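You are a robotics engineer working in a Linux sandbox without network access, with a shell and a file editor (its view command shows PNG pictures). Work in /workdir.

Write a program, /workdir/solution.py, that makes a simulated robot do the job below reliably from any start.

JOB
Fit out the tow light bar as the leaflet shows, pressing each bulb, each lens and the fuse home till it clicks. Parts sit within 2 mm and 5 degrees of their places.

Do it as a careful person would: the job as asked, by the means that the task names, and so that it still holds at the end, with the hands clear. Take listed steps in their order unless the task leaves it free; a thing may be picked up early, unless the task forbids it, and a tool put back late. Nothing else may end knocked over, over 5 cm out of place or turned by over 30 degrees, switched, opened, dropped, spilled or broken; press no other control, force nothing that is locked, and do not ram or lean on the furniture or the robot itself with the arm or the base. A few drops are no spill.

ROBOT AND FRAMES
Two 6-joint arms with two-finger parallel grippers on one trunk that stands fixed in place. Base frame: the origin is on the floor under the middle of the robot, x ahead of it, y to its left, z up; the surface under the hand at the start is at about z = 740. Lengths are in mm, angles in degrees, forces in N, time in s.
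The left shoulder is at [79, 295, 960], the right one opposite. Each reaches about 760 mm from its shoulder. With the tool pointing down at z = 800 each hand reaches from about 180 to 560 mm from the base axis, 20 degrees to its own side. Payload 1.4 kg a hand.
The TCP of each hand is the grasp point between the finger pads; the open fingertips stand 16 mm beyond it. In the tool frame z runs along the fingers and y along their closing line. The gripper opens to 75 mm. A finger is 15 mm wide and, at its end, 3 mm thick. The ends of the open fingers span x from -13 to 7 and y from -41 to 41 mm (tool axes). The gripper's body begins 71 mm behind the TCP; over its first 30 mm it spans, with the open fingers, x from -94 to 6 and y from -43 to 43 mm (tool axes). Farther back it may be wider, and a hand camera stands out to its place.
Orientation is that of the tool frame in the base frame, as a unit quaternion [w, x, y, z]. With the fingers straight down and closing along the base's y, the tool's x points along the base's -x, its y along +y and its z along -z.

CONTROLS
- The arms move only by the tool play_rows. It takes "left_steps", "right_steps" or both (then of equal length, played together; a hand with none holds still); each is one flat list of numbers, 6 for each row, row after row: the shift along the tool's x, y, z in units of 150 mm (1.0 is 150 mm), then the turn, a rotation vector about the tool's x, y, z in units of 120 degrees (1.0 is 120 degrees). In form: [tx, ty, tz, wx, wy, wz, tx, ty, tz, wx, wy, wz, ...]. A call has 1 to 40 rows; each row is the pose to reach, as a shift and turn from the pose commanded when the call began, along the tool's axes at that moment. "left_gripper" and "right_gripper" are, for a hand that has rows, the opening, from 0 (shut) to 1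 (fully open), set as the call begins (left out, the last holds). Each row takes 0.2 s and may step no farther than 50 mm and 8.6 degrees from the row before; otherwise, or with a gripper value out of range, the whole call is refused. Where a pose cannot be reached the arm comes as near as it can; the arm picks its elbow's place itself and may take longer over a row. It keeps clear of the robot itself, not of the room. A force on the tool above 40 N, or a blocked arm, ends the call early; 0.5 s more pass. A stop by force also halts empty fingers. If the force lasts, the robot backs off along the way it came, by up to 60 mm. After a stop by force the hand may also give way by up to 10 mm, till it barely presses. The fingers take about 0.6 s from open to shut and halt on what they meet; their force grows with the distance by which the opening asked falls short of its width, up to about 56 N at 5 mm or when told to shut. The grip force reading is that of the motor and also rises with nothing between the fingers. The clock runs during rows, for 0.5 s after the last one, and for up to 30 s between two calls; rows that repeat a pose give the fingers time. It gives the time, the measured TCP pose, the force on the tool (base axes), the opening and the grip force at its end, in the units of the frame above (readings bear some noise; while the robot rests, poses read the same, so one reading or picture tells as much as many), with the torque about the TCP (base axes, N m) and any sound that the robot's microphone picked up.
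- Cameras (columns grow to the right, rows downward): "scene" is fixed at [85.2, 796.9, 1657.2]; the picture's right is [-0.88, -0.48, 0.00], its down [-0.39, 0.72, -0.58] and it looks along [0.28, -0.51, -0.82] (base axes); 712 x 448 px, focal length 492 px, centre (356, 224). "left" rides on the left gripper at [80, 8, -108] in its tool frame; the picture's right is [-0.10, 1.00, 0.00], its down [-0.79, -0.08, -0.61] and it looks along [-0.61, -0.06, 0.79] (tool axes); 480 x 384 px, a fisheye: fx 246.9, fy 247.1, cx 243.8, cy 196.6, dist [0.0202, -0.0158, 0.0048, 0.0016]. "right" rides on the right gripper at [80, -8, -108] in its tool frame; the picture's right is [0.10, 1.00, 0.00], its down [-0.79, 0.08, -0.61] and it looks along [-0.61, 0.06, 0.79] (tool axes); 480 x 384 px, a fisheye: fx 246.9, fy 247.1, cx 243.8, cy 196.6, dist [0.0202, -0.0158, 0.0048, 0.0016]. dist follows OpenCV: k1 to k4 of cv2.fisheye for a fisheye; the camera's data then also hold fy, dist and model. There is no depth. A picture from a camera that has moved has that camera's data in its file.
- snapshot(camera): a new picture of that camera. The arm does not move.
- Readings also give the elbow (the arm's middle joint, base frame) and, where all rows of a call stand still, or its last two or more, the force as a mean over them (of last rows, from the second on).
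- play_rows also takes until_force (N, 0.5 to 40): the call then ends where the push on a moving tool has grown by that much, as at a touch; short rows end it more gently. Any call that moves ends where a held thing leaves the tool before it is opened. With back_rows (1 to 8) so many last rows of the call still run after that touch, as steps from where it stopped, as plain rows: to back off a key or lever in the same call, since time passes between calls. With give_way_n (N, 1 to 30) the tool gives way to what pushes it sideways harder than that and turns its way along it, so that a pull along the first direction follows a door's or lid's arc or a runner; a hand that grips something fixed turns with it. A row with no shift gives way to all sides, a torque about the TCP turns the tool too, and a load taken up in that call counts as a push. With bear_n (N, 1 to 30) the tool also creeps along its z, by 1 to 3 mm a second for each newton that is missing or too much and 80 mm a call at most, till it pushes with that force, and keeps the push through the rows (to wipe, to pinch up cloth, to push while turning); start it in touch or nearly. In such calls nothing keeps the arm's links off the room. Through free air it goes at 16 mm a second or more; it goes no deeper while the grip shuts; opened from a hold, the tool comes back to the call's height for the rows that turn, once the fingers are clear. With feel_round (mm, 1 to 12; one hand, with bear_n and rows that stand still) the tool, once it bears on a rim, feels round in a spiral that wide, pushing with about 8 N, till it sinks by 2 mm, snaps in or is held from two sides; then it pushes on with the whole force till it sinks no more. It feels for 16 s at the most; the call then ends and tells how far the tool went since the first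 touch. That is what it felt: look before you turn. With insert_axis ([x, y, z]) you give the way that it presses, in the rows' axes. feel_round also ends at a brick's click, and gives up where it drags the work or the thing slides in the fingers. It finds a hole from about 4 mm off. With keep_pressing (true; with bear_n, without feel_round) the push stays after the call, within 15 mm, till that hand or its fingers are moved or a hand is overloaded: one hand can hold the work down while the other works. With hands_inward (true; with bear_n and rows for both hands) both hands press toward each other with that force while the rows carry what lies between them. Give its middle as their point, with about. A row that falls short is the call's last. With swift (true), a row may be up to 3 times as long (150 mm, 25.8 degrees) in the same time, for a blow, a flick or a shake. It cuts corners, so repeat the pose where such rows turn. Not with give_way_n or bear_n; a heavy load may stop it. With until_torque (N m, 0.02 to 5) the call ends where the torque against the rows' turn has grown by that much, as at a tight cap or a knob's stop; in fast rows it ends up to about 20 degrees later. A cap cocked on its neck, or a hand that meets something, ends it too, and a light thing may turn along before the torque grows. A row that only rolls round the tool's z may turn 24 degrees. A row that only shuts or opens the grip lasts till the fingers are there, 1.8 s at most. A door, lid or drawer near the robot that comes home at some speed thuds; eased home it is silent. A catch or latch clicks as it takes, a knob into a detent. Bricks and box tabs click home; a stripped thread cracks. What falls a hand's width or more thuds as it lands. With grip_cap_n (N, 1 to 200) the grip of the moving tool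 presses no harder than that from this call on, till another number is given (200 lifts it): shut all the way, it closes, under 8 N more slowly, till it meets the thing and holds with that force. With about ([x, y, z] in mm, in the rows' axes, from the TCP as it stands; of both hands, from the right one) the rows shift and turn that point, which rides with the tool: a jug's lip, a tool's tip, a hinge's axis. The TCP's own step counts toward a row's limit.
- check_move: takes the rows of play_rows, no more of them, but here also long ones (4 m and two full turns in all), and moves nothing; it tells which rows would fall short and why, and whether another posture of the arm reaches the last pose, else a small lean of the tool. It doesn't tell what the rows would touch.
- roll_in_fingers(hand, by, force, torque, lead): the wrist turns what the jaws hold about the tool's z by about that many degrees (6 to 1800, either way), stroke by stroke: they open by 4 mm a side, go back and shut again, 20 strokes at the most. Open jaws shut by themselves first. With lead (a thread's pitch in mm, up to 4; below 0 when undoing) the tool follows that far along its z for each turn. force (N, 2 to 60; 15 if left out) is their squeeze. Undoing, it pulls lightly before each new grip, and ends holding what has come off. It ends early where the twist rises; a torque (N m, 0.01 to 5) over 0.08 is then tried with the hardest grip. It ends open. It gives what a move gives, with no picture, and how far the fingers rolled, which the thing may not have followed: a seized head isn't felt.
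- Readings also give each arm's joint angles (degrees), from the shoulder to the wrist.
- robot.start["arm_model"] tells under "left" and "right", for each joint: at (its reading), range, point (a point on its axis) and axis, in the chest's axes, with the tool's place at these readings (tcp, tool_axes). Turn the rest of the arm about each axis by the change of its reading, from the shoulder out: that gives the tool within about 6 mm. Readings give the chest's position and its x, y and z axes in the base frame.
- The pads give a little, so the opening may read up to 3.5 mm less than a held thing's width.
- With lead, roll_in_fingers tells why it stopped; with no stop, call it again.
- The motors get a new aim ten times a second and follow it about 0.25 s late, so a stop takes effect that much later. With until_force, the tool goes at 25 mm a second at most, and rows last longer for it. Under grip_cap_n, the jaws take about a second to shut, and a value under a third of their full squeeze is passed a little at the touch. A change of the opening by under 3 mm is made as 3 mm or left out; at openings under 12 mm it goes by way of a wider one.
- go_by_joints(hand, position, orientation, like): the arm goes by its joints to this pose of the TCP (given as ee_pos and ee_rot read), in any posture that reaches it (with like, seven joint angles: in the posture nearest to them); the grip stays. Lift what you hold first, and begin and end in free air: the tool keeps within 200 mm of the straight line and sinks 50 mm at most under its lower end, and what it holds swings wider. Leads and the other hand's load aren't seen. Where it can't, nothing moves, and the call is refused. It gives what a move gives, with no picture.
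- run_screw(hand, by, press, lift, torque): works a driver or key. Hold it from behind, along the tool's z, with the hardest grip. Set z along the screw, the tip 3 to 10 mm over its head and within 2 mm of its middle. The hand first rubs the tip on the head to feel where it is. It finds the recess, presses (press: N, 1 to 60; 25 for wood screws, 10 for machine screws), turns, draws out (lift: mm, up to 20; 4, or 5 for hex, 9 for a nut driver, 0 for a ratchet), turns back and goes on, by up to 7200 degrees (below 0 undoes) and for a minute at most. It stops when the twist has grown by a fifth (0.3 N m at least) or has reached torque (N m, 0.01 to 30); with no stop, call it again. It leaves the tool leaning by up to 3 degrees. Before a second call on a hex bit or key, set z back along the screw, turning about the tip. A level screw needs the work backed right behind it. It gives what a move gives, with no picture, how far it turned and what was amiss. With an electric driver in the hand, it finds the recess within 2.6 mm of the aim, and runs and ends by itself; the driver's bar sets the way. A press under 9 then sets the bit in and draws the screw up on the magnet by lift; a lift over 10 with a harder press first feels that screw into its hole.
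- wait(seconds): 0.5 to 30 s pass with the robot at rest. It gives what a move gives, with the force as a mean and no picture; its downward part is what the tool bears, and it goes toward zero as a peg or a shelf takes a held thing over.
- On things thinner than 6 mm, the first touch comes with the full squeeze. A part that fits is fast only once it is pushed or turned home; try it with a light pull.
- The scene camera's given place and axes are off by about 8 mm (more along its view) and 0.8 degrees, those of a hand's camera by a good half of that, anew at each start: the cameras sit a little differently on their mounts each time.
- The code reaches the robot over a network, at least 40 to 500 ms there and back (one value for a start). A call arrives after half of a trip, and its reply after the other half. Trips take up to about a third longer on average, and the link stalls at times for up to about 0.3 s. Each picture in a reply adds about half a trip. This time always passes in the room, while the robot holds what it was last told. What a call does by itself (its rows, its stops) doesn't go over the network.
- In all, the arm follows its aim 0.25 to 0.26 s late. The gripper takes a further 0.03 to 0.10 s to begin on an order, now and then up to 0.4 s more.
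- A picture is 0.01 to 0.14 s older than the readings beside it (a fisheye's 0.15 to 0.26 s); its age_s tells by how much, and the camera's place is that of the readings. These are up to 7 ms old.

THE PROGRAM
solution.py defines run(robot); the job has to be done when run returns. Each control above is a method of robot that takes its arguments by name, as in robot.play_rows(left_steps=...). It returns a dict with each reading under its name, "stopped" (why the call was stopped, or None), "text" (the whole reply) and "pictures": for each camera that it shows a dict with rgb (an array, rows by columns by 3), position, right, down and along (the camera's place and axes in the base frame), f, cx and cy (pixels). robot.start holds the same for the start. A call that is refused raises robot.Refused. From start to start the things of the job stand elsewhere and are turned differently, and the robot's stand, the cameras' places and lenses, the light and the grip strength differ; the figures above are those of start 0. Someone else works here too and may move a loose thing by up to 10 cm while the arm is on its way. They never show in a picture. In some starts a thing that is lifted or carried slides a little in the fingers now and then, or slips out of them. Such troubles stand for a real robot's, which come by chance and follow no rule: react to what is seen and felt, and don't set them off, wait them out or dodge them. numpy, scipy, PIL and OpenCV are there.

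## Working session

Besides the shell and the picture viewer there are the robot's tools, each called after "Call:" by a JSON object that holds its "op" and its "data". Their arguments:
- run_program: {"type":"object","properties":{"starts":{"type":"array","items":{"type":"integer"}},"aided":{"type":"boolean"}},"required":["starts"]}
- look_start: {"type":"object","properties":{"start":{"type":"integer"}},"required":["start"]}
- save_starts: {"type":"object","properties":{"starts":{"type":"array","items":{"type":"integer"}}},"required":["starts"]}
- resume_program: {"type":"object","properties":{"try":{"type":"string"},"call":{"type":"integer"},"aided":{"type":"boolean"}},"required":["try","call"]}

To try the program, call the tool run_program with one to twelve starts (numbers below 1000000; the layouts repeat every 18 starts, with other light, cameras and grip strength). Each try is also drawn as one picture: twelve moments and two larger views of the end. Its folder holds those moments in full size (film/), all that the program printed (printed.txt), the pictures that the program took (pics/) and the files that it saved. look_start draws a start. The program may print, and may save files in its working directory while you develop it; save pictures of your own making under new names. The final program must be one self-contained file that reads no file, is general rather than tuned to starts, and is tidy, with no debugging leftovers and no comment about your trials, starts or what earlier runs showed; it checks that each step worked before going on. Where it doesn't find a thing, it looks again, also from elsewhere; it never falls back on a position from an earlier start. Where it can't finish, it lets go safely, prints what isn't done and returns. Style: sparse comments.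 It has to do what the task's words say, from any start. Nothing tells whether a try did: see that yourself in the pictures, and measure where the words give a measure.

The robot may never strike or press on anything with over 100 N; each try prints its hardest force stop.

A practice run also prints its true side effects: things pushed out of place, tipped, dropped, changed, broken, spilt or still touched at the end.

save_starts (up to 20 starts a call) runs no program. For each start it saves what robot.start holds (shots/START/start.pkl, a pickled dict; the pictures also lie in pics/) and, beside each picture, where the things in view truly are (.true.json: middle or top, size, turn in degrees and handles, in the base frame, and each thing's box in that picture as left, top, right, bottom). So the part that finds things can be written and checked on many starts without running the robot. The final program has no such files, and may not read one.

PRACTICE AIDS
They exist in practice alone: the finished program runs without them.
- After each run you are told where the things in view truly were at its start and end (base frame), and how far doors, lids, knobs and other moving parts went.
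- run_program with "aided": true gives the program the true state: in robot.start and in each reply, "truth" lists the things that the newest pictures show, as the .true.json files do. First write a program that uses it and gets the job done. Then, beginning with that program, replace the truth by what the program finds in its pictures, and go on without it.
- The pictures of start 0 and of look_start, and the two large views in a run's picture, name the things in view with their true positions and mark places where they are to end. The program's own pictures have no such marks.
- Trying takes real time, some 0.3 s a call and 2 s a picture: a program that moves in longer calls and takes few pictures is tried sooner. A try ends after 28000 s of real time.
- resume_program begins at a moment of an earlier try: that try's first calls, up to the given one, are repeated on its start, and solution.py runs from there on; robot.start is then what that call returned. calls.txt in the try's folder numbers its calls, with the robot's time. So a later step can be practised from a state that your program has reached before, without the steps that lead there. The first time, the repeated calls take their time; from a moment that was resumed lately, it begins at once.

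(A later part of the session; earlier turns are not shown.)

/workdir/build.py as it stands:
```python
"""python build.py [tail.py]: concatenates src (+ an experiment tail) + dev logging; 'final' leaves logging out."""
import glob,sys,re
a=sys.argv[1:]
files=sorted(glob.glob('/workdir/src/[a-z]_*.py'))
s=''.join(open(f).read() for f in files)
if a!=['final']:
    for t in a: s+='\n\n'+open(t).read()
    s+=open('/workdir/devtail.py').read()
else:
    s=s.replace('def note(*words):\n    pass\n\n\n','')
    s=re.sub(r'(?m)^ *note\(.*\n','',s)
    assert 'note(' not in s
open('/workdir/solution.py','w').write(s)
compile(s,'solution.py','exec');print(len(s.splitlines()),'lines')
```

Call:
{"op": "run_program", "data": {"starts": [3,6,7,10,11,12], "aided": true}}

```text
start 3: the program ran to its end; ended at 441 s after 215 calls; force stops 0; side effects: none; picture: runs/029_start3/film.png
truly, at the start (base frame, mm): reflector cup middle [422.0, 424.0, 748.0], turned -14.0 degrees; reflector cup middle [583.0, 368.0, 748.0], turned -35.0 degrees; reflector cup middle [581.0, -160.0, 748.0], turned 175.0 degrees; reflector cup middle [589.0, 199.0, 748.0], turned -44.0 degrees; reflector cup middle [610.0, -367.0, 748.0], turned -135.0 degrees; push-in bulb middle [592.0, 315.0, 751.0], turned 85.0 degrees; amber beehive lens middle [416.0, -314.0, 768.0], turned 61.0 degrees; push-in bulb middle [359.0, 287.0, 751.0], turned 128.0 degrees; red beehive lens middle [200.0, 203.0, 768.0], turned 90.0 degrees; push-in bulb middle [284.0, -14.0, 751.0], turned -179.0 degrees; white beehive lens middle [590.0, -535.0, 768.0], turned 160.0 degrees; push-in bulb middle [346.0, -185.0, 751.0], turned -2.0 degrees; red beehive lens middle [574.0, 32.0, 768.0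], turned 65.0 degrees; push-in bulb middle [288.0, -126.0, 751.0], turned -125.0 degrees; amber beehive lens middle [433.0, 246.0, 768.0], turned 137.0 degrees; green fuse middle [357.0, -234.0, 744.0], turned 11.0 degrees
truly, at the end (base frame, mm): reflector cup middle [422.0, 424.0, 748.0], turned -14.0 degrees; reflector cup middle [583.0, 368.0, 748.0], turned -35.0 degrees; reflector cup middle [581.0, -160.0, 748.0], turned 175.0 degrees; reflector cup middle [589.0, 199.0, 748.0], turned -44.0 degrees; reflector cup middle [610.0, -367.0, 748.0], turned -135.0 degrees; push-in bulb middle [592.0, 315.0, 751.0], turned 85.0 degrees; amber beehive lens middle [337.0, -346.0, 768.0], turned 58.0 degrees; push-in bulb middle [359.0, 287.0, 751.0], turned 128.0 degrees; red beehive lens middle [200.0, 203.0, 768.0], turned 90.0 degrees; push-in bulb middle [284.0, -14.0, 751.0], turned -179.0 degrees; white beehive lens middle [590.0, -535.0, 768.0], turned 160.0 degrees; push-in bulb middle [346.0, -179.0, 751.0], turned 65.0 degrees; red beehive lens middle [574.0, 32.0, 768.0], turned 65.0 degrees; push-in bulb middle [288.0, -126.0, 751.0], turned -125.0 degrees; amber beehive lens middle [433.0, 246.0, 768.0], turned 137.0 degrees; green fuse middle [510.0, -260.0, 797.0], turned 91.0 degrees
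All parts are fitted.

start 6: the program ran to its end; ended at 447 s after 212 calls; force stops 0; side effects: none; picture: runs/029_start6/film.png
truly, at the start (base frame, mm): reflector cup middle [314.0, 269.0, 748.0], turned -140.0 degrees; reflector cup middle [602.0, 434.0, 748.0], turned 167.0 degrees; reflector cup middle [563.0, -367.0, 748.0], turned -9.0 degrees; reflector cup middle [464.0, 410.0, 748.0], turned 28.0 degrees; reflector cup middle [626.0, -280.0, 748.0], turned -21.0 degrees; push-in bulb middle [307.0, 50.0, 751.0], turned 121.0 degrees; amber beehive lens middle [342.0, -186.0, 768.0], turned 171.0 degrees; push-in bulb middle [353.0, 84.0, 751.0], turned 178.0 degrees; red beehive lens middle [523.0, 259.0, 768.0], turned 21.0 degrees; push-in bulb middle [313.0, -31.0, 751.0], turned 47.0 degrees; white beehive lens middle [299.0, -272.0, 768.0], turned 162.0 degrees; push-in bulb middle [302.0, 203.0, 751.0], turned 117.0 degrees; red beehive lens middle [657.0, -456.0, 768.0], turned -63.0 degrees; push-in bulb middle [629.0, -1.0, 751.0], turned 33.0 degrees; amber beehive lens middle [614.0, 246.0, 768.0], turned -67.0 degrees; green fuse middle [367.0, -90.0, 744.0], turned 140.0 degrees
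truly, at the end (base frame, mm): reflector cup middle [314.0, 269.0, 748.0], turned -140.0 degrees; reflector cup middle [602.0, 434.0, 748.0], turned 167.0 degrees; reflector cup middle [563.0, -367.0, 748.0], turned -9.0 degrees; reflector cup middle [464.0, 410.0, 748.0], turned 28.0 degrees; reflector cup middle [626.0, -280.0, 748.0], turned -21.0 degrees; push-in bulb middle [307.0, 50.0, 751.0], turned 121.0 degrees; amber beehive lens middle [342.0, -186.0, 768.0], turned 171.0 degrees; push-in bulb middle [353.0, 84.0, 751.0], turned 178.0 degrees; red beehive lens middle [523.0, 259.0, 768.0], turned 21.0 degrees; push-in bulb middle [317.0, -35.0, 751.0], turned -20.0 degrees; white beehive lens middle [299.0, -272.0, 768.0], turned 162.0 degrees; push-in bulb middle [302.0, 203.0, 751.0], turned 117.0 degrees; red beehive lens middle [657.0, -456.0, 768.0], turned -63.0 degrees; push-in bulb middle [629.0, -1.0, 751.0], turned 33.0 degrees; amber beehive lens middle [614.0, 246.0, 768.0], turned -67.0 degrees; green fuse middle [560.0, -260.0, 797.0], turned 90.0 degrees
Traceback (most recent call last):
  File "solution.py", line 1941, in run
    _run(robot)
    ~~~~^^^^^^^
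  File "solution.py", line 1860, in run
    job.work()
    ~~~~~~~~^^
  File "solution.py", line 1849, in work
    if not any(self.attempt(self.begin) for _ in range(3)):
           ~~~^^^^^^^^^^^^^^^^^^^^^^^^^^^^^^^^^^^^^^^^^^^^
  File "solution.py", line 1849, in <genexpr>
    if not any(self.attempt(self.begin) for _ in range(3)):
               ~~~~~~~~~~~~^^^^^^^^^^^^
  File "solution.py", line 1809, in attempt
    return step(*arguments)
  File "solution.py", line 1895, in begin
    if not any(p.kind is FUSE_ON_EDGE for p in self.planner.candidates(self.steps[0])):
                                               ~~~~~~~~~~~~~~~~~~~~~~~^^^^^^^^^^^^^^^
  File "solution.py", line 1371, in candidates
    return [part for part in self.scene.loose if part.kind.upright is slots[0].kind][:len(slots)]
                                                                      ~~~~~^^^
IndexError: list index out of range

start 7: the program ran to its end; ended at 490 s after 221 calls; force stops 0; side effects: none; picture: runs/029_start7/film.png
truly, at the start (base frame, mm): reflector cup middle [588.0, 252.0, 748.0], turned -57.0 degrees; reflector cup middle [335.0, 139.0, 748.0], turned 87.0 degrees; reflector cup middle [273.0, -473.0, 748.0], turned -152.0 degrees; reflector cup middle [292.0, 320.0, 748.0], turned -57.0 degrees; reflector cup middle [444.0, -447.0, 748.0], turned 87.0 degrees; push-in bulb middle [354.0, -75.0, 751.0], turned 104.0 degrees; amber beehive lens middle [243.0, -346.0, 768.0], turned 68.0 degrees; push-in bulb middle [250.0, 26.0, 751.0], turned -59.0 degrees; red beehive lens middle [578.0, 40.0, 768.0], turned 125.0 degrees; push-in bulb middle [267.0, -129.0, 751.0], turned -148.0 degrees; white beehive lens middle [351.0,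 -407.0, 768.0], turned 96.0 degrees; push-in bulb middle [259.0, -69.0, 751.0], turned -52.0 degrees; red beehive lens middle [606.0, -413.0, 768.0], turned -37.0 degrees; push-in bulb middle [407.0, -249.0, 751.0], turned 120.0 degrees; amber beehive lens middle [415.0, 203.0, 768.0], turned 152.0 degrees; green fuse middle [314.0, 25.0, 744.0], turned -13.0 degrees
truly, at the end (base frame, mm): reflector cup middle [588.0, 252.0, 748.0], turned -57.0 degrees; reflector cup middle [335.0, 139.0, 748.0], turned 87.0 degrees; reflector cup middle [273.0, -473.0, 748.0], turned -152.0 degrees; reflector cup middle [292.0, 320.0, 748.0], turned -57.0 degrees; reflector cup middle [444.0, -447.0, 748.0], turned 87.0 degrees; push-in bulb middle [354.0, -75.0, 751.0], turned 104.0 degrees; amber beehive lens middle [243.0, -346.0, 768.0], turned 68.0 degrees; push-in bulb middle [250.0, 26.0, 751.0], turned -59.0 degrees; red beehive lens middle [578.0, 40.0, 768.0], turned 125.0 degrees; push-in bulb middle [267.0, -129.0, 751.0], turned -148.0 degrees; white beehive lens middle [351.0, -407.0, 768.0], turned 96.0 degrees; push-in bulb middle [259.0, -69.0, 751.0], turned -52.0 degrees; red beehive lens middle [606.0, -413.0, 768.0], turned -37.0 degrees; push-in bulb middle [407.0, -249.0, 751.0], turned 120.0 degrees; amber beehive lens middle [415.0, 203.0, 768.0], turned 152.0 degrees; green fuse middle [510.0, -260.0, 797.0], turned -90.0 degrees
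All parts are fitted.

start 10: the program ran to its end; ended at 582 s after 322 calls; force stops 0; side effects: none; picture: runs/029_start10/film.png
truly, at the start (base frame, mm): reflector cup middle [663.0, 480.0, 748.0], turned -118.0 degrees; reflector cup middle [517.0, 601.0, 748.0], turned 6.0 degrees; reflector cup middle [427.0, -243.0, 748.0], turned -81.0 degrees; reflector cup middle [286.0, 483.0, 748.0], turned -115.0 degrees; reflector cup middle [685.0, -177.0, 748.0], turned 137.0 degrees; push-in bulb middle [435.0, 451.0, 751.0], turned -57.0 degrees; amber beehive lens middle [589.0, -313.0, 768.0], turned 42.0 degrees; push-in bulb middle [311.0, 59.0, 751.0], turned -152.0 degrees; red beehive lens middle [312.0, 226.0, 768.0], turned -61.0 degrees; push-in bulb middle [392.0, -154.0, 751.0], turned -170.0 degrees; white beehive lens middle [308.0, -242.0, 768.0], turned -101.0 degrees; push-in bulb middle [243.0, 102.0, 751.0], turned 123.0 degrees; red beehive lens middle [488.0, -175.0, 768.0], turned -178.0 degrees; push-in bulb middle [383.0, 361.0, 751.0], turned -87.0 degrees; amber beehive lens middle [526.0, 404.0, 768.0], turned -122.0 degrees; green fuse middle [299.0, -63.0, 744.0], turned 150.0 degrees
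truly, at the end (base frame, mm): reflector cup middle [663.0, 480.0, 748.0], turned -118.0 degrees; reflector cup middle [517.0, 601.0, 748.0], turned 6.0 degrees; reflector cup middle [427.0, -243.0, 748.0], turned -81.0 degrees; reflector cup middle [286.0, 483.0, 748.0], turned -115.0 degrees; reflector cup middle [685.0, -177.0, 748.0], turned 137.0 degrees; amber beehive lens middle [589.0, -313.0, 768.0], turned 42.0 degrees; push-in bulb middle [311.0, 59.0, 751.0], turned -152.0 degrees; red beehive lens middle [312.0, 226.0, 768.0], turned -61.0 degrees; push-in bulb middle [392.0, -154.0, 751.0], turned -170.0 degrees; white beehive lens middle [308.0, -242.0, 768.0], turned -101.0 degrees; push-in bulb middle [243.0, 102.0, 751.0], turned 123.0 degrees; red beehive lens middle [488.0, -175.0, 768.0], turned -178.0 degrees; green fuse middle [510.0, -110.0, 797.0], turned -89.0 degrees
All parts are fitted.

start 11: the program ran to its end; ended at 526 s after 260 calls; force stops 0; side effects: none; picture: runs/029_start11/film.png
truly, at the start (base frame, mm): reflector cup middle [509.0, 115.0, 748.0], turned 9.0 degrees; reflector cup middle [296.0, 0.0, 748.0], turned -87.0 degrees; reflector cup middle [380.0, -562.0, 748.0], turned -29.0 degrees; reflector cup middle [391.0, 161.0, 748.0], turned -113.0 degrees; reflector cup middle [479.0, -624.0, 748.0], turned -82.0 degrees; push-in bulb middle [258.0, -311.0, 751.0], turned -158.0 degrees; amber beehive lens middle [257.0, -478.0, 768.0], turned 123.0 degrees; push-in bulb middle [411.0, -3.0, 751.0], turned -148.0 degrees; red beehive lens middle [276.0, -156.0, 768.0], turned -90.0 degrees; push-in bulb middle [587.0, -175.0, 751.0], turned -26.0 degrees; white beehive lens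 middle [487.0, -475.0, 768.0], turned 80.0 degrees; push-in bulb middle [416.0, -372.0, 751.0], turned 147.0 degrees; red beehive lens middle [704.0, -466.0, 768.0], turned -62.0 degrees; push-in bulb middle [255.0, -253.0, 751.0], turned 173.0 degrees; amber beehive lens middle [512.0, 200.0, 768.0], turned 119.0 degrees; green fuse middle [354.0, -148.0, 744.0], turned -85.0 degrees
truly, at the end (base frame, mm): reflector cup middle [509.0, 115.0, 748.0], turned 9.0 degrees; reflector cup middle [296.0, 0.0, 748.0], turned -87.0 degrees; reflector cup middle [380.0, -562.0, 748.0], turned -29.0 degrees; reflector cup middle [391.0, 161.0, 748.0], turned -113.0 degrees; reflector cup middle [479.0, -624.0, 748.0], turned -82.0 degrees; push-in bulb middle [258.0, -311.0, 751.0], turned -158.0 degrees; amber beehive lens middle [257.0, -478.0, 768.0], turned 123.0 degrees; push-in bulb middle [411.0, -3.0, 751.0], turned -148.0 degrees; red beehive lens middle [276.0, -156.0, 768.0], turned -90.0 degrees; push-in bulb middle [587.0, -175.0, 751.0], turned -26.0 degrees; white beehive lens middle [487.0, -475.0, 768.0], turned 80.0 degrees; push-in bulb middle [416.0, -372.0, 751.0], turned 147.0 degrees; red beehive lens middle [704.0, -466.0, 768.0], turned -62.0 degrees; push-in bulb middle [255.0, -253.0, 751.0], turned 173.0 degrees; amber beehive lens middle [512.0, 200.0, 768.0], turned 119.0 degrees; green fuse middle [510.0, -410.0, 797.0], turned 90.0 degrees
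All parts are fitted.

start 12: the program ran to its end; ended at 368 s after 204 calls; force stops 0; side effects: none; picture: runs/029_start12/film.png
truly, at the start (base frame, mm): reflector cup middle [491.0, 408.0, 748.0], turned 21.0 degrees; reflector cup middle [322.0, 18.0, 748.0], turned -88.0 degrees; reflector cup middle [177.0, -196.0, 748.0], turned 18.0 degrees; reflector cup middle [585.0, 445.0, 748.0], turned 47.0 degrees; reflector cup middle [286.0, -159.0, 748.0], turned 25.0 degrees; push-in bulb middle [279.0, 169.0, 751.0], turned 95.0 degrees; amber beehive lens middle [704.0, -403.0, 768.0], turned 162.0 degrees; push-in bulb middle [440.0, -86.0, 751.0], turned 59.0 degrees; red beehive lens middle [312.0, 385.0, 768.0], turned 94.0 degrees; push-in bulb middle [294.0, -57.0, 751.0], turned 161.0 degrees; white beehive lens middle [345.0, -453.0, 768.0], turned 17.0 degrees; push-in bulb middle [208.0, 94.0, 751.0], turned -137.0 degrees; red beehive lens middle [514.0, -299.0, 768.0], turned -18.0 degrees; push-in bulb middle [289.0, 243.0, 751.0], turned 136.0 degrees; amber beehive lens middle [610.0, 186.0, 768.0], turned -155.0 degrees; green fuse middle [419.0, -312.0, 744.0], turned 30.0 degrees
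truly, at the end (base frame, mm): reflector cup middle [491.0, 408.0, 748.0], turned 21.0 degrees; reflector cup middle [585.0, 445.0, 748.0], turned 47.0 degrees; reflector cup middle [286.0, -159.0, 748.0], turned 25.0 degrees; amber beehive lens middle [704.0, -403.0, 768.0], turned 162.0 degrees; push-in bulb middle [440.0, -86.0, 751.0], turned 59.0 degrees; red beehive lens middle [312.0, 385.0, 768.0], turned 94.0 degrees; white beehive lens middle [345.0, -453.0, 768.0], turned 17.0 degrees; red beehive lens middle [514.0, -299.0, 768.0], turned -18.0 degrees; push-in bulb middle [289.0, 243.0, 751.0], turned 136.0 degrees; amber beehive lens middle [610.0, 186.0, 768.0], turned -155.0 degrees; green fuse middle [510.0, -210.0, 797.0], turned -90.0 degrees
All parts are fitted.
```

```bash
cd /workdir; for s in 3 6 7 10 11 12; do echo == $s; grep -E "MOVE|TROUBLE|STOOD|EDGE" runs/029_start$s/log.txt | cut -c1-200; done; cat x9.py
```

```text
== 3
69 MOVE fuse [-151.3 -225.2 4.4] right 16.05 [-255.0 -260.0 4.4] 4.00
90 MOVE fuse [-255.7 -258.3 4.5] right 22.48 [-255.0 100.0 4.4] 4.00
113 MOVE fuse [-255.5 99.9 4.6] left 9.59 [-195.0 60.0 12.3] 50.00
136 STOOD
136 MOVE fuse [-195.0 60.0 4.4] right 5.17 fuse 67.00
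141 TROUBLE the fuse is no longer there
152 MOVE fuse [-196.8 63.5 10.8] left 16.79 [-255.0 320.0 10.7] 4.00
169 MOVE fuse [-180.5 43.6 4.3] right 6.63 fuse 71.00
== 6
69 MOVE fuse [-188.1 -70.1 4.4] left 13.13 [-315.0 380.0 4.4] 12.00
78 TROUBLE the fuse is not between the fingers as it should be
93 TROUBLE no fuse is in sight and in reach
134 MOVE fuse [-201.2 -9.2 4.4] right 11.01 [-315.0 -100.0 4.4] 4.00
159 MOVE fuse [-315.0 -100.0 4.4] right 2.57 fuse 55.00
161 TROUBLE no room to take the fuse this way
173 MOVE fuse [-315.2 -101.6 4.2] right 5.76 fuse 67.00
== 7
72 MOVE fuse [-198.3 32.3 4.5] left 12.41 [-95.0 340.0 4.4] 4.00
91 MOVE fuse [-95.9 338.7 4.6] left 3.69 [5.0 360.0 12.3] 54.00
114 MOVE fuse [5.0 360.0 4.4] left 12.26 [-215.0 -220.0 4.4] 36.00
116 TROUBLE the fuse is no longer there
127 MOVE fuse [5.3 359.6 10.7] left 11.64 [-195.0 80.0 16.3] 54.00
150 EDGE
150 STOOD
150 MOVE fuse [-192.4 82.5 14.0] left 8.26 [-295.0 240.0 14.4] 12.00
165 MOVE fuse [-179.9 91.1 4.6] right 14.33 fuse 75.00
== 10
76 MOVE fuse [-208.2 -192.3 4.5] left 28.40 [-275.0 180.0 4.4] 4.00
110 MOVE fuse [-274.9 179.5 4.5] left 12.94 [-235.0 -200.0 12.3] 50.00
142 TROUBLE no fuse is in sight and in reach
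182 MOVE fuse [-235.2 -200.2 10.5] left 10.83 [-275.0 180.0 10.7] 12.00
205 MOVE fuse [-275.6 178.9 10.7] left 5.33 [-235.0 -200.0 16.3] 50.00
231 EDGE
231 STOOD
231 MOVE fuse [-233.9 -205.5 14.2] left 12.94 [-275.0 180.0 14.4] 4.00
245 MOVE fuse [-217.0 -203.2 4.3] left 16.82 [-275.0 180.0 4.4] 4.00
272 MOVE fuse [-275.0 180.0 4.4] left 4.71 fuse 55.00
== 11
77 MOVE fuse [-162.7 14.6 4.5] right 14.83 [-235.0 280.0 4.4] 4.00
102 MOVE fuse [-236.4 281.7 4.6] left 5.10 [-155.0 240.0 12.3] 54.00
127 MOVE fuse [-155.0 240.0 4.4] left 21.41 [-275.0 260.0 4.4] 4.00
129 TROUBLE the fuse is no longer there
140 MOVE fuse [-156.7 241.9 10.7] left 11.50 [-235.0 360.0 10.7] 12.00
162 MOVE fuse [-236.7 360.0 10.7] left 0.83 [-175.0 80.0 16.3] 54.00
183 EDGE
183 STOOD
183 MOVE fuse [-175.9 81.2 14.4] left 10.41 [-215.0 400.0 14.4] 36.00
198 MOVE fuse [-162.0 90.5 4.7] right 12.09 fuse 71.00
== 12
68 MOVE fuse [-88.5 -352.7 4.4] right 13.73 [-215.0 60.0 12.3] 50.00
89 STOOD
89 TROUBLE no fuse is in sight and in reach
130 MOVE fuse [-221.3 46.9 4.4] right 11.50 [-255.0 -320.0 4.4] 4.00
158 MOVE fuse [-255.0 -320.0 4.4] right 2.64 fuse 63.00
# experiment: only the farthest cup
_begin = Job.begin
def begin(self):
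    _begin(self)
    self.steps = [self.steps[0][4:]]
    cups = [p for p in self.scene.loose if p.kind is CUP]
    far = max(cups, key=lambda p: p.place[0] + 0.2 * p.place[1])
    others = [p.place.copy() for p in cups if p is not far]
    note("FAR", far.place, far.belief, far.clarity)
    self.planner.candidates = lambda slots: [p for p in self.scene.loose if p.kind.upright is CUP and all(norm(p.place - o) > 15 for o in others)][:1]
    self.planner.rescuing = lambda steps: Move(np.inf)
    searches = []
    _search = self.search
    def search():
        searches.append(1)
        if len(searches) < 2: _search()
    self.search = search
    return True
Job.begin = begin
```

```bash
cd /workdir && for s in 36 54 72 90 108 126; do echo == $s; grep -E "MOVE|TROUBLE|FAR" runs/027_start$s/log.txt | cut -c1-160 | head -8; done; python build.py x9.py
```

```text
== 36
66 FAR [168.4 321.9 14.2] 9.48 0.19
66 MOVE cup [168.4 321.9 14.2] left 21.61 cup 5 52.00
69 TROUBLE no room to take the cup this way
81 MOVE cup [170.3 323.1 12.9] left 96.01 [-235.0 -380.0 14.0] 52.00
83 TROUBLE no room to take the cup this way
93 MOVE cup [168.6 325.0 13.8] left 30.90 cup 5 52.00
95 TROUBLE no room to take the cup this way
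106 MOVE cup [168.6 323.6 14.3] left 27.41 cup 5 52.00
== 54
68 FAR [166.7 321.9 14.5] 8.33 0.19
68 MOVE cup [166.7 321.9 14.5] left 5.13 cup 5 52.00
71 TROUBLE no room to take the cup this way
82 MOVE cup [166.5 320.8 14.7] left 8.08 cup 5 52.00
== 72
69 FAR [167.1 323.8 14.3] 5.26 0.19
69 MOVE cup [167.1 323.8 14.3] left 7.65 cup 5 52.00
== 90
66 FAR [168.2 322.4 14.6] 5.94 0.17
66 MOVE cup [168.2 322.4 14.6] left 6.50 cup 5 52.00
77 TROUBLE the fingers do not get round the part
91 MOVE cup [168.3 323.0 13.3] left 10.66 cup 5 52.00
== 108
65 FAR [168.6 323.7 14.4] 9.01 0.26
65 MOVE cup [168.6 323.7 14.4] left 10.05 cup 5 52.00
== 126
65 FAR [166.3 322.6 13.9] 9.11 0.20
65 MOVE cup [166.3 322.6 13.9] left 9.89 cup 5 52.00
68 TROUBLE no room to take the cup this way
79 MOVE cup [168.7 322.4 14.4] left 17.57 cup 5 52.00
1939 lines
```

Call:
{"op": "run_program", "data": {"starts": [36,54,72,90,108,126], "aided": true}}

```text
start 36: the program ran to its end; ended at 236 s after 119 calls; force stops 0; side effects: none; picture: runs/030_start36/film.png
truly, at the start (base frame, mm): reflector cup middle [312.0, 411.0, 748.0], turned 3.0 degrees; reflector cup middle [544.0, 541.0, 748.0], turned 148.0 degrees; reflector cup middle [641.0, -21.0, 748.0], turned -170.0 degrees; reflector cup middle [731.0, 508.0, 748.0], turned 50.0 degrees; reflector cup middle [675.0, -232.0, 748.0], turned 155.0 degrees; push-in bulb middle [497.0, 237.0, 751.0], turned 118.0 degrees; amber beehive lens middle [506.0, -215.0, 768.0], turned -60.0 degrees; push-in bulb middle [491.0, 407.0, 754.0], turned 76.0 degrees; red beehive lens middle [314.0, 627.0, 768.0], turned 15.0 degrees; push-in bulb middle [482.0, 36.0, 751.0], turned 126.0 degrees; white beehive lens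 middle [608.0, -320.0, 768.0], turned 53.0 degrees; push-in bulb middle [259.0, 33.0, 751.0], turned -168.0 degrees; red beehive lens middle [234.0, -112.0, 768.0], turned 120.0 degrees; push-in bulb middle [494.0, 116.0, 751.0], turned 76.0 degrees; amber beehive lens middle [343.0, 235.0, 768.0], turned -100.0 degrees; green fuse middle [349.0, 10.0, 744.0], turned 22.0 degrees
truly, at the end (base frame, mm): reflector cup middle [312.0, 411.0, 748.0], turned 3.0 degrees; reflector cup middle [544.0, 541.0, 748.0], turned 148.0 degrees; reflector cup middle [641.0, -21.0, 748.0], turned -170.0 degrees; reflector cup middle [560.0, 355.0, 788.0], turned 30.0 degrees; reflector cup middle [675.0, -232.0, 748.0], turned 155.0 degrees; push-in bulb middle [497.0, 237.0, 751.0], turned 118.0 degrees; amber beehive lens middle [506.0, -215.0, 768.0], turned -60.0 degrees; push-in bulb middle [491.0, 407.0, 754.0], turned 76.0 degrees; red beehive lens middle [314.0, 627.0, 768.0], turned 15.0 degrees; push-in bulb middle [482.0, 36.0, 751.0], turned 126.0 degrees; white beehive lens middle [608.0, -320.0, 768.0], turned 53.0 degrees; push-in bulb middle [259.0, 33.0, 751.0], turned -168.0 degrees; red beehive lens middle [234.0, -112.0, 768.0], turned 120.0 degrees; push-in bulb middle [494.0, 116.0, 751.0], turned 76.0 degrees; amber beehive lens middle [343.0, 235.0, 768.0], turned -100.0 degrees; green fuse middle [349.0, 10.0, 744.0], turned 22.0 degrees
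All parts are fitted.

start 54: the program ran to its end; ended at 304 s after 175 calls; force stops 0; side effects: none; picture: runs/030_start54/film.png
truly, at the start (base frame, mm): reflector cup middle [312.0, 411.0, 748.0], turned 3.0 degrees; reflector cup middle [544.0, 541.0, 748.0], turned 148.0 degrees; reflector cup middle [641.0, -21.0, 748.0], turned -170.0 degrees; reflector cup middle [731.0, 508.0, 748.0], turned 50.0 degrees; reflector cup middle [675.0, -232.0, 748.0], turned 155.0 degrees; push-in bulb middle [497.0, 237.0, 751.0], turned 118.0 degrees; amber beehive lens middle [506.0, -215.0, 768.0], turned -60.0 degrees; push-in bulb middle [491.0, 407.0, 754.0], turned 76.0 degrees; red beehive lens middle [314.0, 627.0, 768.0], turned 15.0 degrees; push-in bulb middle [482.0, 36.0, 751.0], turned 126.0 degrees; white beehive lens middle [608.0, -320.0, 768.0], turned 53.0 degrees; push-in bulb middle [259.0, 33.0, 751.0], turned -168.0 degrees; red beehive lens middle [234.0, -112.0, 768.0], turned 120.0 degrees; push-in bulb middle [494.0, 116.0, 751.0], turned 76.0 degrees; amber beehive lens middle [343.0, 235.0, 768.0], turned -100.0 degrees; green fuse middle [349.0, 10.0, 744.0], turned 22.0 degrees
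truly, at the end (base frame, mm): reflector cup middle [312.0, 411.0, 748.0], turned 3.0 degrees; reflector cup middle [544.0, 541.0, 748.0], turned 148.0 degrees; reflector cup middle [641.0, -21.0, 748.0], turned -170.0 degrees; reflector cup middle [560.0, 355.0, 788.0], turned 14.0 degrees; reflector cup middle [675.0, -232.0, 748.0], turned 155.0 degrees; push-in bulb middle [497.0, 237.0, 751.0], turned 118.0 degrees; amber beehive lens middle [506.0, -215.0, 768.0], turned -60.0 degrees; push-in bulb middle [491.0, 407.0, 754.0], turned 76.0 degrees; red beehive lens middle [314.0, 627.0, 768.0], turned 15.0 degrees; push-in bulb middle [482.0, 36.0, 751.0], turned 126.0 degrees; white beehive lens middle [608.0, -320.0, 768.0], turned 53.0 degrees; push-in bulb middle [259.0, 33.0, 751.0], turned -168.0 degrees; red beehive lens middle [234.0, -112.0, 768.0], turned 120.0 degrees; push-in bulb middle [494.0, 116.0, 751.0], turned 76.0 degrees; amber beehive lens middle [343.0, 235.0, 768.0], turned -100.0 degrees; green fuse middle [349.0, 10.0, 744.0], turned 22.0 degrees
All parts are fitted.

start 72: the program ran to its end; ended at 214 s after 106 calls; force stops 0; side effects: none; picture: runs/030_start72/film.png
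truly, at the start (base frame, mm): reflector cup middle [312.0, 411.0, 748.0], turned 3.0 degrees; reflector cup middle [544.0, 541.0, 748.0], turned 148.0 degrees; reflector cup middle [641.0, -21.0, 748.0], turned -170.0 degrees; reflector cup middle [731.0, 508.0, 748.0], turned 50.0 degrees; reflector cup middle [675.0, -232.0, 748.0], turned 155.0 degrees; push-in bulb middle [497.0, 237.0, 751.0], turned 118.0 degrees; amber beehive lens middle [506.0, -215.0, 768.0], turned -60.0 degrees; push-in bulb middle [491.0, 407.0, 754.0], turned 76.0 degrees; red beehive lens middle [314.0, 627.0, 768.0], turned 15.0 degrees; push-in bulb middle [482.0, 36.0, 751.0], turned 126.0 degrees; white beehive lens middle [608.0, -320.0, 768.0], turned 53.0 degrees; push-in bulb middle [259.0, 33.0, 751.0], turned -168.0 degrees; red beehive lens middle [234.0, -112.0, 768.0], turned 120.0 degrees; push-in bulb middle [494.0, 116.0, 751.0], turned 76.0 degrees; amber beehive lens middle [343.0, 235.0, 768.0], turned -100.0 degrees; green fuse middle [349.0, 10.0, 744.0], turned 22.0 degrees
truly, at the end (base frame, mm): reflector cup middle [312.0, 411.0, 748.0], turned 3.0 degrees; reflector cup middle [544.0, 541.0, 748.0], turned 148.0 degrees; reflector cup middle [641.0, -21.0, 748.0], turned -170.0 degrees; reflector cup middle [560.0, 355.0, 788.0], turned 36.0 degrees; reflector cup middle [675.0, -232.0, 748.0], turned 155.0 degrees; push-in bulb middle [497.0, 237.0, 751.0], turned 118.0 degrees; amber beehive lens middle [506.0, -215.0, 768.0], turned -60.0 degrees; push-in bulb middle [491.0, 407.0, 754.0], turned 76.0 degrees; red beehive lens middle [314.0, 627.0, 768.0], turned 15.0 degrees; push-in bulb middle [482.0, 36.0, 751.0], turned 126.0 degrees; white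 beehive lens middle [608.0, -320.0, 768.0], turned 53.0 degrees; push-in bulb middle [494.0, 116.0, 751.0], turned 76.0 degrees; amber beehive lens middle [343.0, 235.0, 768.0], turned -100.0 degrees; green fuse middle [349.0, 10.0, 744.0], turned 22.0 degrees
All parts are fitted.

start 90: the program ran to its end; ended at 205 s after 107 calls; force stops 0; side effects: none; picture: runs/030_start90/film.png
truly, at the start (base frame, mm): reflector cup middle [312.0, 411.0, 748.0], turned 3.0 degrees; reflector cup middle [544.0, 541.0, 748.0], turned 148.0 degrees; reflector cup middle [641.0, -21.0, 748.0], turned -170.0 degrees; reflector cup middle [731.0, 508.0, 748.0], turned 50.0 degrees; reflector cup middle [675.0, -232.0, 748.0], turned 155.0 degrees; push-in bulb middle [497.0, 237.0, 751.0], turned 118.0 degrees; amber beehive lens middle [506.0, -215.0, 768.0], turned -60.0 degrees; push-in bulb middle [491.0, 407.0, 754.0], turned 76.0 degrees; red beehive lens middle [314.0, 627.0, 768.0], turned 15.0 degrees; push-in bulb middle [482.0, 36.0, 751.0], turned 126.0 degrees; white beehive lens middle [608.0, -320.0, 768.0], turned 53.0 degrees; push-in bulb middle [259.0, 33.0, 751.0], turned -168.0 degrees; red beehive lens middle [234.0, -112.0, 768.0], turned 120.0 degrees; push-in bulb middle [494.0, 116.0, 751.0], turned 76.0 degrees; amber beehive lens middle [343.0, 235.0, 768.0], turned -100.0 degrees; green fuse middle [349.0, 10.0, 744.0], turned 22.0 degrees
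truly, at the end (base frame, mm): reflector cup middle [312.0, 411.0, 748.0], turned 3.0 degrees; reflector cup middle [544.0, 541.0, 748.0], turned 148.0 degrees; reflector cup middle [641.0, -21.0, 748.0], turned -170.0 degrees; reflector cup middle [560.0, 355.0, 788.0], turned 43.0 degrees; reflector cup middle [675.0, -232.0, 748.0], turned 155.0 degrees; push-in bulb middle [497.0, 237.0, 751.0], turned 118.0 degrees; amber beehive lens middle [506.0, -215.0, 768.0], turned -60.0 degrees; push-in bulb middle [491.0, 407.0, 754.0], turned 76.0 degrees; red beehive lens middle [314.0, 627.0, 768.0], turned 15.0 degrees; push-in bulb middle [482.0, 36.0, 751.0], turned 126.0 degrees; white beehive lens middle [608.0, -320.0, 768.0], turned 53.0 degrees; push-in bulb middle [259.0, 33.0, 751.0], turned -168.0 degrees; red beehive lens middle [234.0, -112.0, 768.0], turned 120.0 degrees; push-in bulb middle [494.0, 116.0, 751.0], turned 76.0 degrees; amber beehive lens middle [343.0, 235.0, 768.0], turned -100.0 degrees; green fuse middle [349.0, 10.0, 744.0], turned 22.0 degrees
All parts are fitted.

start 108: the program ran to its end; ended at 332 s after 148 calls; force stops 0; side effects: none; picture: runs/030_start108/film.png
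truly, at the start (base frame, mm): reflector cup middle [312.0, 411.0, 748.0], turned 3.0 degrees; reflector cup middle [544.0, 541.0, 748.0], turned 148.0 degrees; reflector cup middle [641.0, -21.0, 748.0], turned -170.0 degrees; reflector cup middle [731.0, 508.0, 748.0], turned 50.0 degrees; reflector cup middle [675.0, -232.0, 748.0], turned 155.0 degrees; push-in bulb middle [497.0, 237.0, 751.0], turned 118.0 degrees; amber beehive lens middle [506.0, -215.0, 768.0], turned -60.0 degrees; push-in bulb middle [491.0, 407.0, 754.0], turned 76.0 degrees; red beehive lens middle [314.0, 627.0, 768.0], turned 15.0 degrees; push-in bulb middle [482.0, 36.0, 751.0], turned 126.0 degrees; white beehive lens middle [608.0, -320.0, 768.0], turned 53.0 degrees; push-in bulb middle [259.0, 33.0, 751.0], turned -168.0 degrees; red beehive lens middle [234.0, -112.0, 768.0], turned 120.0 degrees; push-in bulb middle [494.0, 116.0, 751.0], turned 76.0 degrees; amber beehive lens middle [343.0, 235.0, 768.0], turned -100.0 degrees; green fuse middle [349.0, 10.0, 744.0], turned 22.0 degrees
truly, at the end (base frame, mm): reflector cup middle [312.0, 411.0, 748.0], turned 3.0 degrees; reflector cup middle [544.0, 541.0, 748.0], turned 148.0 degrees; reflector cup middle [641.0, -21.0, 748.0], turned -170.0 degrees; reflector cup middle [565.0, 355.0, 798.0], turned 50.0 degrees; reflector cup middle [675.0, -232.0, 748.0], turned 155.0 degrees; push-in bulb middle [497.0, 237.0, 751.0], turned 118.0 degrees; amber beehive lens middle [506.0, -215.0, 768.0], turned -60.0 degrees; push-in bulb middle [491.0, 407.0, 754.0], turned 76.0 degrees; red beehive lens middle [314.0, 627.0, 768.0], turned 15.0 degrees; push-in bulb middle [482.0, 36.0, 751.0], turned 126.0 degrees; white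 beehive lens middle [608.0, -320.0, 768.0], turned 53.0 degrees; push-in bulb middle [259.0, 33.0, 751.0], turned -168.0 degrees; red beehive lens middle [234.0, -112.0, 768.0], turned 120.0 degrees; push-in bulb middle [494.0, 116.0, 751.0], turned 76.0 degrees; amber beehive lens middle [343.0, 235.0, 768.0], turned -100.0 degrees; green fuse middle [349.0, 10.0, 744.0], turned 22.0 degrees
Stopped: no cup could be fitted
Not fitted: cup 5

start 126: the program ran to its end; ended at 192 s after 100 calls; force stops 0; side effects: none; picture: runs/030_start126/film.png
truly, at the start (base frame, mm): reflector cup middle [312.0, 411.0, 748.0], turned 3.0 degrees; reflector cup middle [544.0, 541.0, 748.0], turned 148.0 degrees; reflector cup middle [641.0, -21.0, 748.0], turned -170.0 degrees; reflector cup middle [731.0, 508.0, 748.0], turned 50.0 degrees; reflector cup middle [675.0, -232.0, 748.0], turned 155.0 degrees; push-in bulb middle [497.0, 237.0, 751.0], turned 118.0 degrees; amber beehive lens middle [506.0, -215.0, 768.0], turned -60.0 degrees; push-in bulb middle [491.0, 407.0, 754.0], turned 76.0 degrees; red beehive lens middle [314.0, 627.0, 768.0], turned 15.0 degrees; push-in bulb middle [482.0, 36.0, 751.0], turned 126.0 degrees; white beehive lens middle [608.0, -320.0, 768.0], turned 53.0 degrees; push-in bulb middle [259.0, 33.0, 751.0], turned -168.0 degrees; red beehive lens middle [234.0, -112.0, 768.0], turned 120.0 degrees; push-in bulb middle [494.0, 116.0, 751.0], turned 76.0 degrees; amber beehive lens middle [343.0, 235.0, 768.0], turned -100.0 degrees; green fuse middle [349.0, 10.0, 744.0], turned 22.0 degrees
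truly, at the end (base frame, mm): reflector cup middle [312.0, 411.0, 748.0], turned 3.0 degrees; reflector cup middle [544.0, 541.0, 748.0], turned 148.0 degrees; reflector cup middle [641.0, -21.0, 748.0], turned -170.0 degrees; reflector cup middle [560.0, 355.0, 788.0], turned 36.0 degrees; reflector cup middle [675.0, -232.0, 748.0], turned 155.0 degrees; push-in bulb middle [497.0, 237.0, 751.0], turned 118.0 degrees; amber beehive lens middle [506.0, -215.0, 768.0], turned -60.0 degrees; push-in bulb middle [491.0, 407.0, 754.0], turned 76.0 degrees; red beehive lens middle [314.0, 627.0, 768.0], turned 15.0 degrees; push-in bulb middle [482.0, 36.0, 751.0], turned 126.0 degrees; white beehive lens middle [608.0, -320.0, 768.0], turned 53.0 degrees; push-in bulb middle [259.0, 33.0, 751.0], turned -168.0 degrees; red beehive lens middle [234.0, -112.0, 768.0], turned 120.0 degrees; push-in bulb middle [494.0, 116.0, 751.0], turned 76.0 degrees; amber beehive lens middle [343.0, 235.0, 768.0], turned -100.0 degrees; green fuse middle [349.0, 10.0, 744.0], turned 22.0 degrees
All parts are fitted.
```

```bash
cd /workdir; for s in 36 54 72 90 108 126; do echo == $s; grep -E "MOVE|TROUBLE|FAR|seated|held" runs/030_start$s/log.txt | cut -c1-160 | uniq -f1 | head -14; done; python tr.py 030_start108 66 106 | cut -c1-200
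```

```text
== 36
69 FAR [166.5 322.1 13.8] 8.90 0.21
69 MOVE cup [166.5 322.1 13.8] left 13.85 [-235.0 -380.0 14.0] 52.00
92 MOVE cup [-233.1 -387.0 13.5] left 0.15 cup 5 24.00
102 held [-0.7 0.0 0.6] [0.1 1.3 0.0]
107 held [-0.3 0.2 0.5] [-0.3 -0.7 -0.1]
118 seated [-0.2 0.1 -0.1] 0.41
== 54
70 FAR [167.4 322.2 14.8] 8.14 0.16
70 MOVE cup [167.4 322.2 14.8] left 5.83 cup 5 52.00
80 TROUBLE the fingers do not get round the part
94 MOVE cup [168.0 324.1 15.2] left 10.05 cup 5 52.00
103 TROUBLE the fingers do not get round the part
117 MOVE cup [167.4 322.5 14.6] left 18.02 [-235.0 -380.0 14.0] 55.00
139 MOVE cup [-234.4 -381.9 14.5] left 0.09 cup 5 24.00
154 held [-0.7 -0.1 0.7] [0.2 1.5 -0.2]
159 held [0.1 -0.1 -0.3] [0.2 -0.4 -0.2]
174 seated [-0.7 0.3 -0.3] 0.41
== 72
72 FAR [165.5 325.1 14.4] 5.84 0.22
72 MOVE cup [165.5 325.1 14.4] left 6.94 cup 5 52.00
83 held [-1.9 0.1 -0.9] [0.1 0.3 -0.0]
87 held [-0.2 -0.1 0.1] [-0.0 0.5 0.0]
93 held [0.0 0.1 0.1] [-0.0 -0.5 0.0]
105 seated [-0.1 -0.0 0.2] 1.73
== 90
71 FAR [168.5 321.2 14.5] 11.12 0.25
71 MOVE cup [168.5 321.2 14.5] left 6.99 cup 5 52.00
82 held [-0.5 0.2 0.5] [0.2 0.1 -0.1]
86 held [0.1 -0.1 -0.8] [-0.1 1.5 0.2]
93 held [0.2 -0.1 -0.2] [0.0 -0.4 0.1]
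106 seated [-0.2 -0.1 0.0] 1.41
== 108
68 FAR [168.3 323.5 14.5] 9.81 0.29
68 MOVE cup [168.3 323.5 14.5] left 8.69 cup 5 52.00
79 held [-0.1 0.0 -0.6] [0.2 1.4 -0.3]
83 held [-0.0 -0.0 -0.4] [0.1 0.0 0.1]
94 held [-5.6 -1.4 -6.3] [0.5 -3.0 -0.9]
102 TROUBLE cup 5 is not home
109 TROUBLE no cup is in sight and in reach
== 126
65 FAR [166.4 322.4 13.9] 9.94 0.21
65 MOVE cup [166.4 322.4 13.9] left 9.31 cup 5 52.00
82 held [-1.7 0.2 -0.9] [0.1 -0.6 -0.2]
86 held [-0.2 -0.0 0.2] [-0.1 0.1 0.1]
99 seated [-0.1 -0.3 0.4] 1.41
66 snapshot bar 26 0.68 [-0.5 -0.3 -1.1]
67 r [-196.3 -499.0 165.0]  true amb [-54 -400 27] 0 F [-0.5 0.5 0.4] w 75.1   
68 snapshot bar 0 0.00 [0.0 0.0 0.0] | FAR [168.3 323.5 14.5] 9.81 0.29 | MOVE cup [168.3 323.5 14.5] left 8.69 cup 5 52.00
69 r [-366.6 -754.4 226.4]  true red [-326 -297 27] 0 F [0.1 1.6 -1.1] w 75.1   
70 r [-366.6 -754.4 226.5]  true red [-326 -297 27] 0 F [-0.5 0.5 0.0] w 75.1   
71 l [164.9 323.6 94.5]  true cup [171 323 7] 0 F [-0.7 0.0 0.2] w 75.1   
72 snapshot bar 0 0.00 [0.0 0.0 0.0] | hover 4.28 32.20 | take [2.0 -0.2 -2.0] 4.28 32.20
73 l [161.8 322.0 74.5]  true cup [171 323 7] 0 F [-1.1 -0.9 -0.2] w 52.9   
74 l [163.5 320.6 45.1]  true cup [171 323 7] 0 F [-0.9 0.1 -0.6] w 52.9   
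75 l [164.6 321.4 18.1]  true cup [171 323 7] 0 F [0.3 0.2 0.8] w 52.9   at [0.3 -0.2 0.6]
76 l [170.4 322.9 7.1] [0.1 0.2] true  [171 325 8] 0 F [-1.6 0.6 -0.4] w 42.2   width 42.20
77 l [169.8 323.5 26.8] [-0.0 0.6] true  [171 325 26] 0 F [2.2 1.2 -1.5] w 42.2   
78 l [168.4 322.0 30.6] [-0.0 0.6] true  [169 324 31] 0 F [0.4 -0.7 -0.9] w 42.2   
79 snapshot held [-0.1 0.0 -0.6] [0.2 1.4 -0.3]
80 l [169.0 323.4 81.4] [-0.8 1.6] true  [171 323 82] 0 F [-1.6 0.7 -0.1] w 42.2   
81 l [-2.9 2.5 113.1] [-0.4 0.9] true  [-1 4 113] 1 F [0.4 0.7 -0.9] w 42.2   
82 l [2.6 -1.1 86.6] [0.2 -0.8] true  [5 0 87] 2 F [0.8 0.5 0.2] w 42.2   
83 snapshot bar 91 0.33 [-0.0 -0.9 -0.5] | held [-0.0 -0.0 -0.4] [0.1 0.0 0.1]
84 l [0.6 -1.0 68.5] [0.1 -0.3] true  [3 0 68] 2 F [0.0 0.1 0.3] w 42.2   
85 l [-0.9 -0.5 65.5] [-0.1 0.2] true  [2 0 65] 1 F [-0.3 -0.1 0.2] w 42.2   
86 l [-0.9 -0.1 65.6] [-0.0 0.2] true  [2 0 65] 1 F [0.2 -0.6 -0.7] w 42.2   
87 l [0.9 0.4 66.9] [0.0 -0.2] true  [3 0 66] 2 F [-0.9 0.9 -0.8] w 42.2   
88 l [1.0 0.1 66.9] [0.0 -0.2] true  [3 0 66] 2 F [0.2 0.3 0.2] w 42.2   
89 l [-1.3 -0.6 63.2] [-0.2 0.3] true  [1 -1 63] 1 F [-0.2 0.9 0.2] w 42.2   
90 l [-0.6 -0.7 62.0] [0.1 0.1] true  [2 0 62] 2 F [-3.2 0.7 1.9] w 42.2   
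91 l [1.8 -0.2 59.4] [0.1 -0.4] true  [3 1 60] 13 F [-2.5 -0.7 2.4] w 41.8   
92 l [3.1 1.4 57.2] [0.3 -0.7] true  [4 1 58] 25 F [-2.6 0.0 2.7] w 41.4   
93 l [3.1 1.2 57.0] [0.1 -0.4] true  [4 1 58] 26 F [-4.6 0.3 4.4] w 41.4   
94 snapshot held [-5.6 -1.4 -6.3] [0.5 -3.0 -0.9] | end [2.0 -0.5 56.7] 4.40
95 l [1.8 -0.4 65.8] [-0.5 -3.4] true  [4 1 58] 26 F [-2.1 -0.5 2.0] w 41.4   
96 l [1.8 -0.1 65.8] [-0.5 -3.4] true  [5 0 57] 32 F [-0.5 -0.7 0.1] w 53.3   
97 l [-2.4 1.6 87.3]  true cup [5 0 57] 32 F [1.5 0.1 -0.7] w 53.3   
98 l [-0.2 1.0 132.9]  true cup [5 0 57] 32 F [0.4 -0.1 -0.6] w 53.3   
99 snapshot bar 104 0.46 [0.3 0.3 0.3]
100 l [12.0 13.4 169.6]  true cup [5 0 57] 32 F [-0.8 -0.8 -0.3] w 75.1   
101 snapshot bar 265 0.69 [0.0 0.4 -0.2]
102 l [-133.3 115.1 113.4]  true amb [-217 50 27] 0 F [0.9 1.1 -0.6] w 75.1   TROUBLE cup 5 is not home
103 l [-145.0 151.9 203.0]  true cup [5 170 57] 32 F [0.6 -0.1 0.5] w 75.1   
104 snapshot bar 86 0.58 [-0.6 -0.2 -0.4]
105 l [-8.7 -3.1 140.5]  true cup [5 -85 57] 32 F [0.0 -0.8 -0.1] w 75.1   
106 snapshot bar 234 0.63 [0.4 -0.6 -0.0]
```

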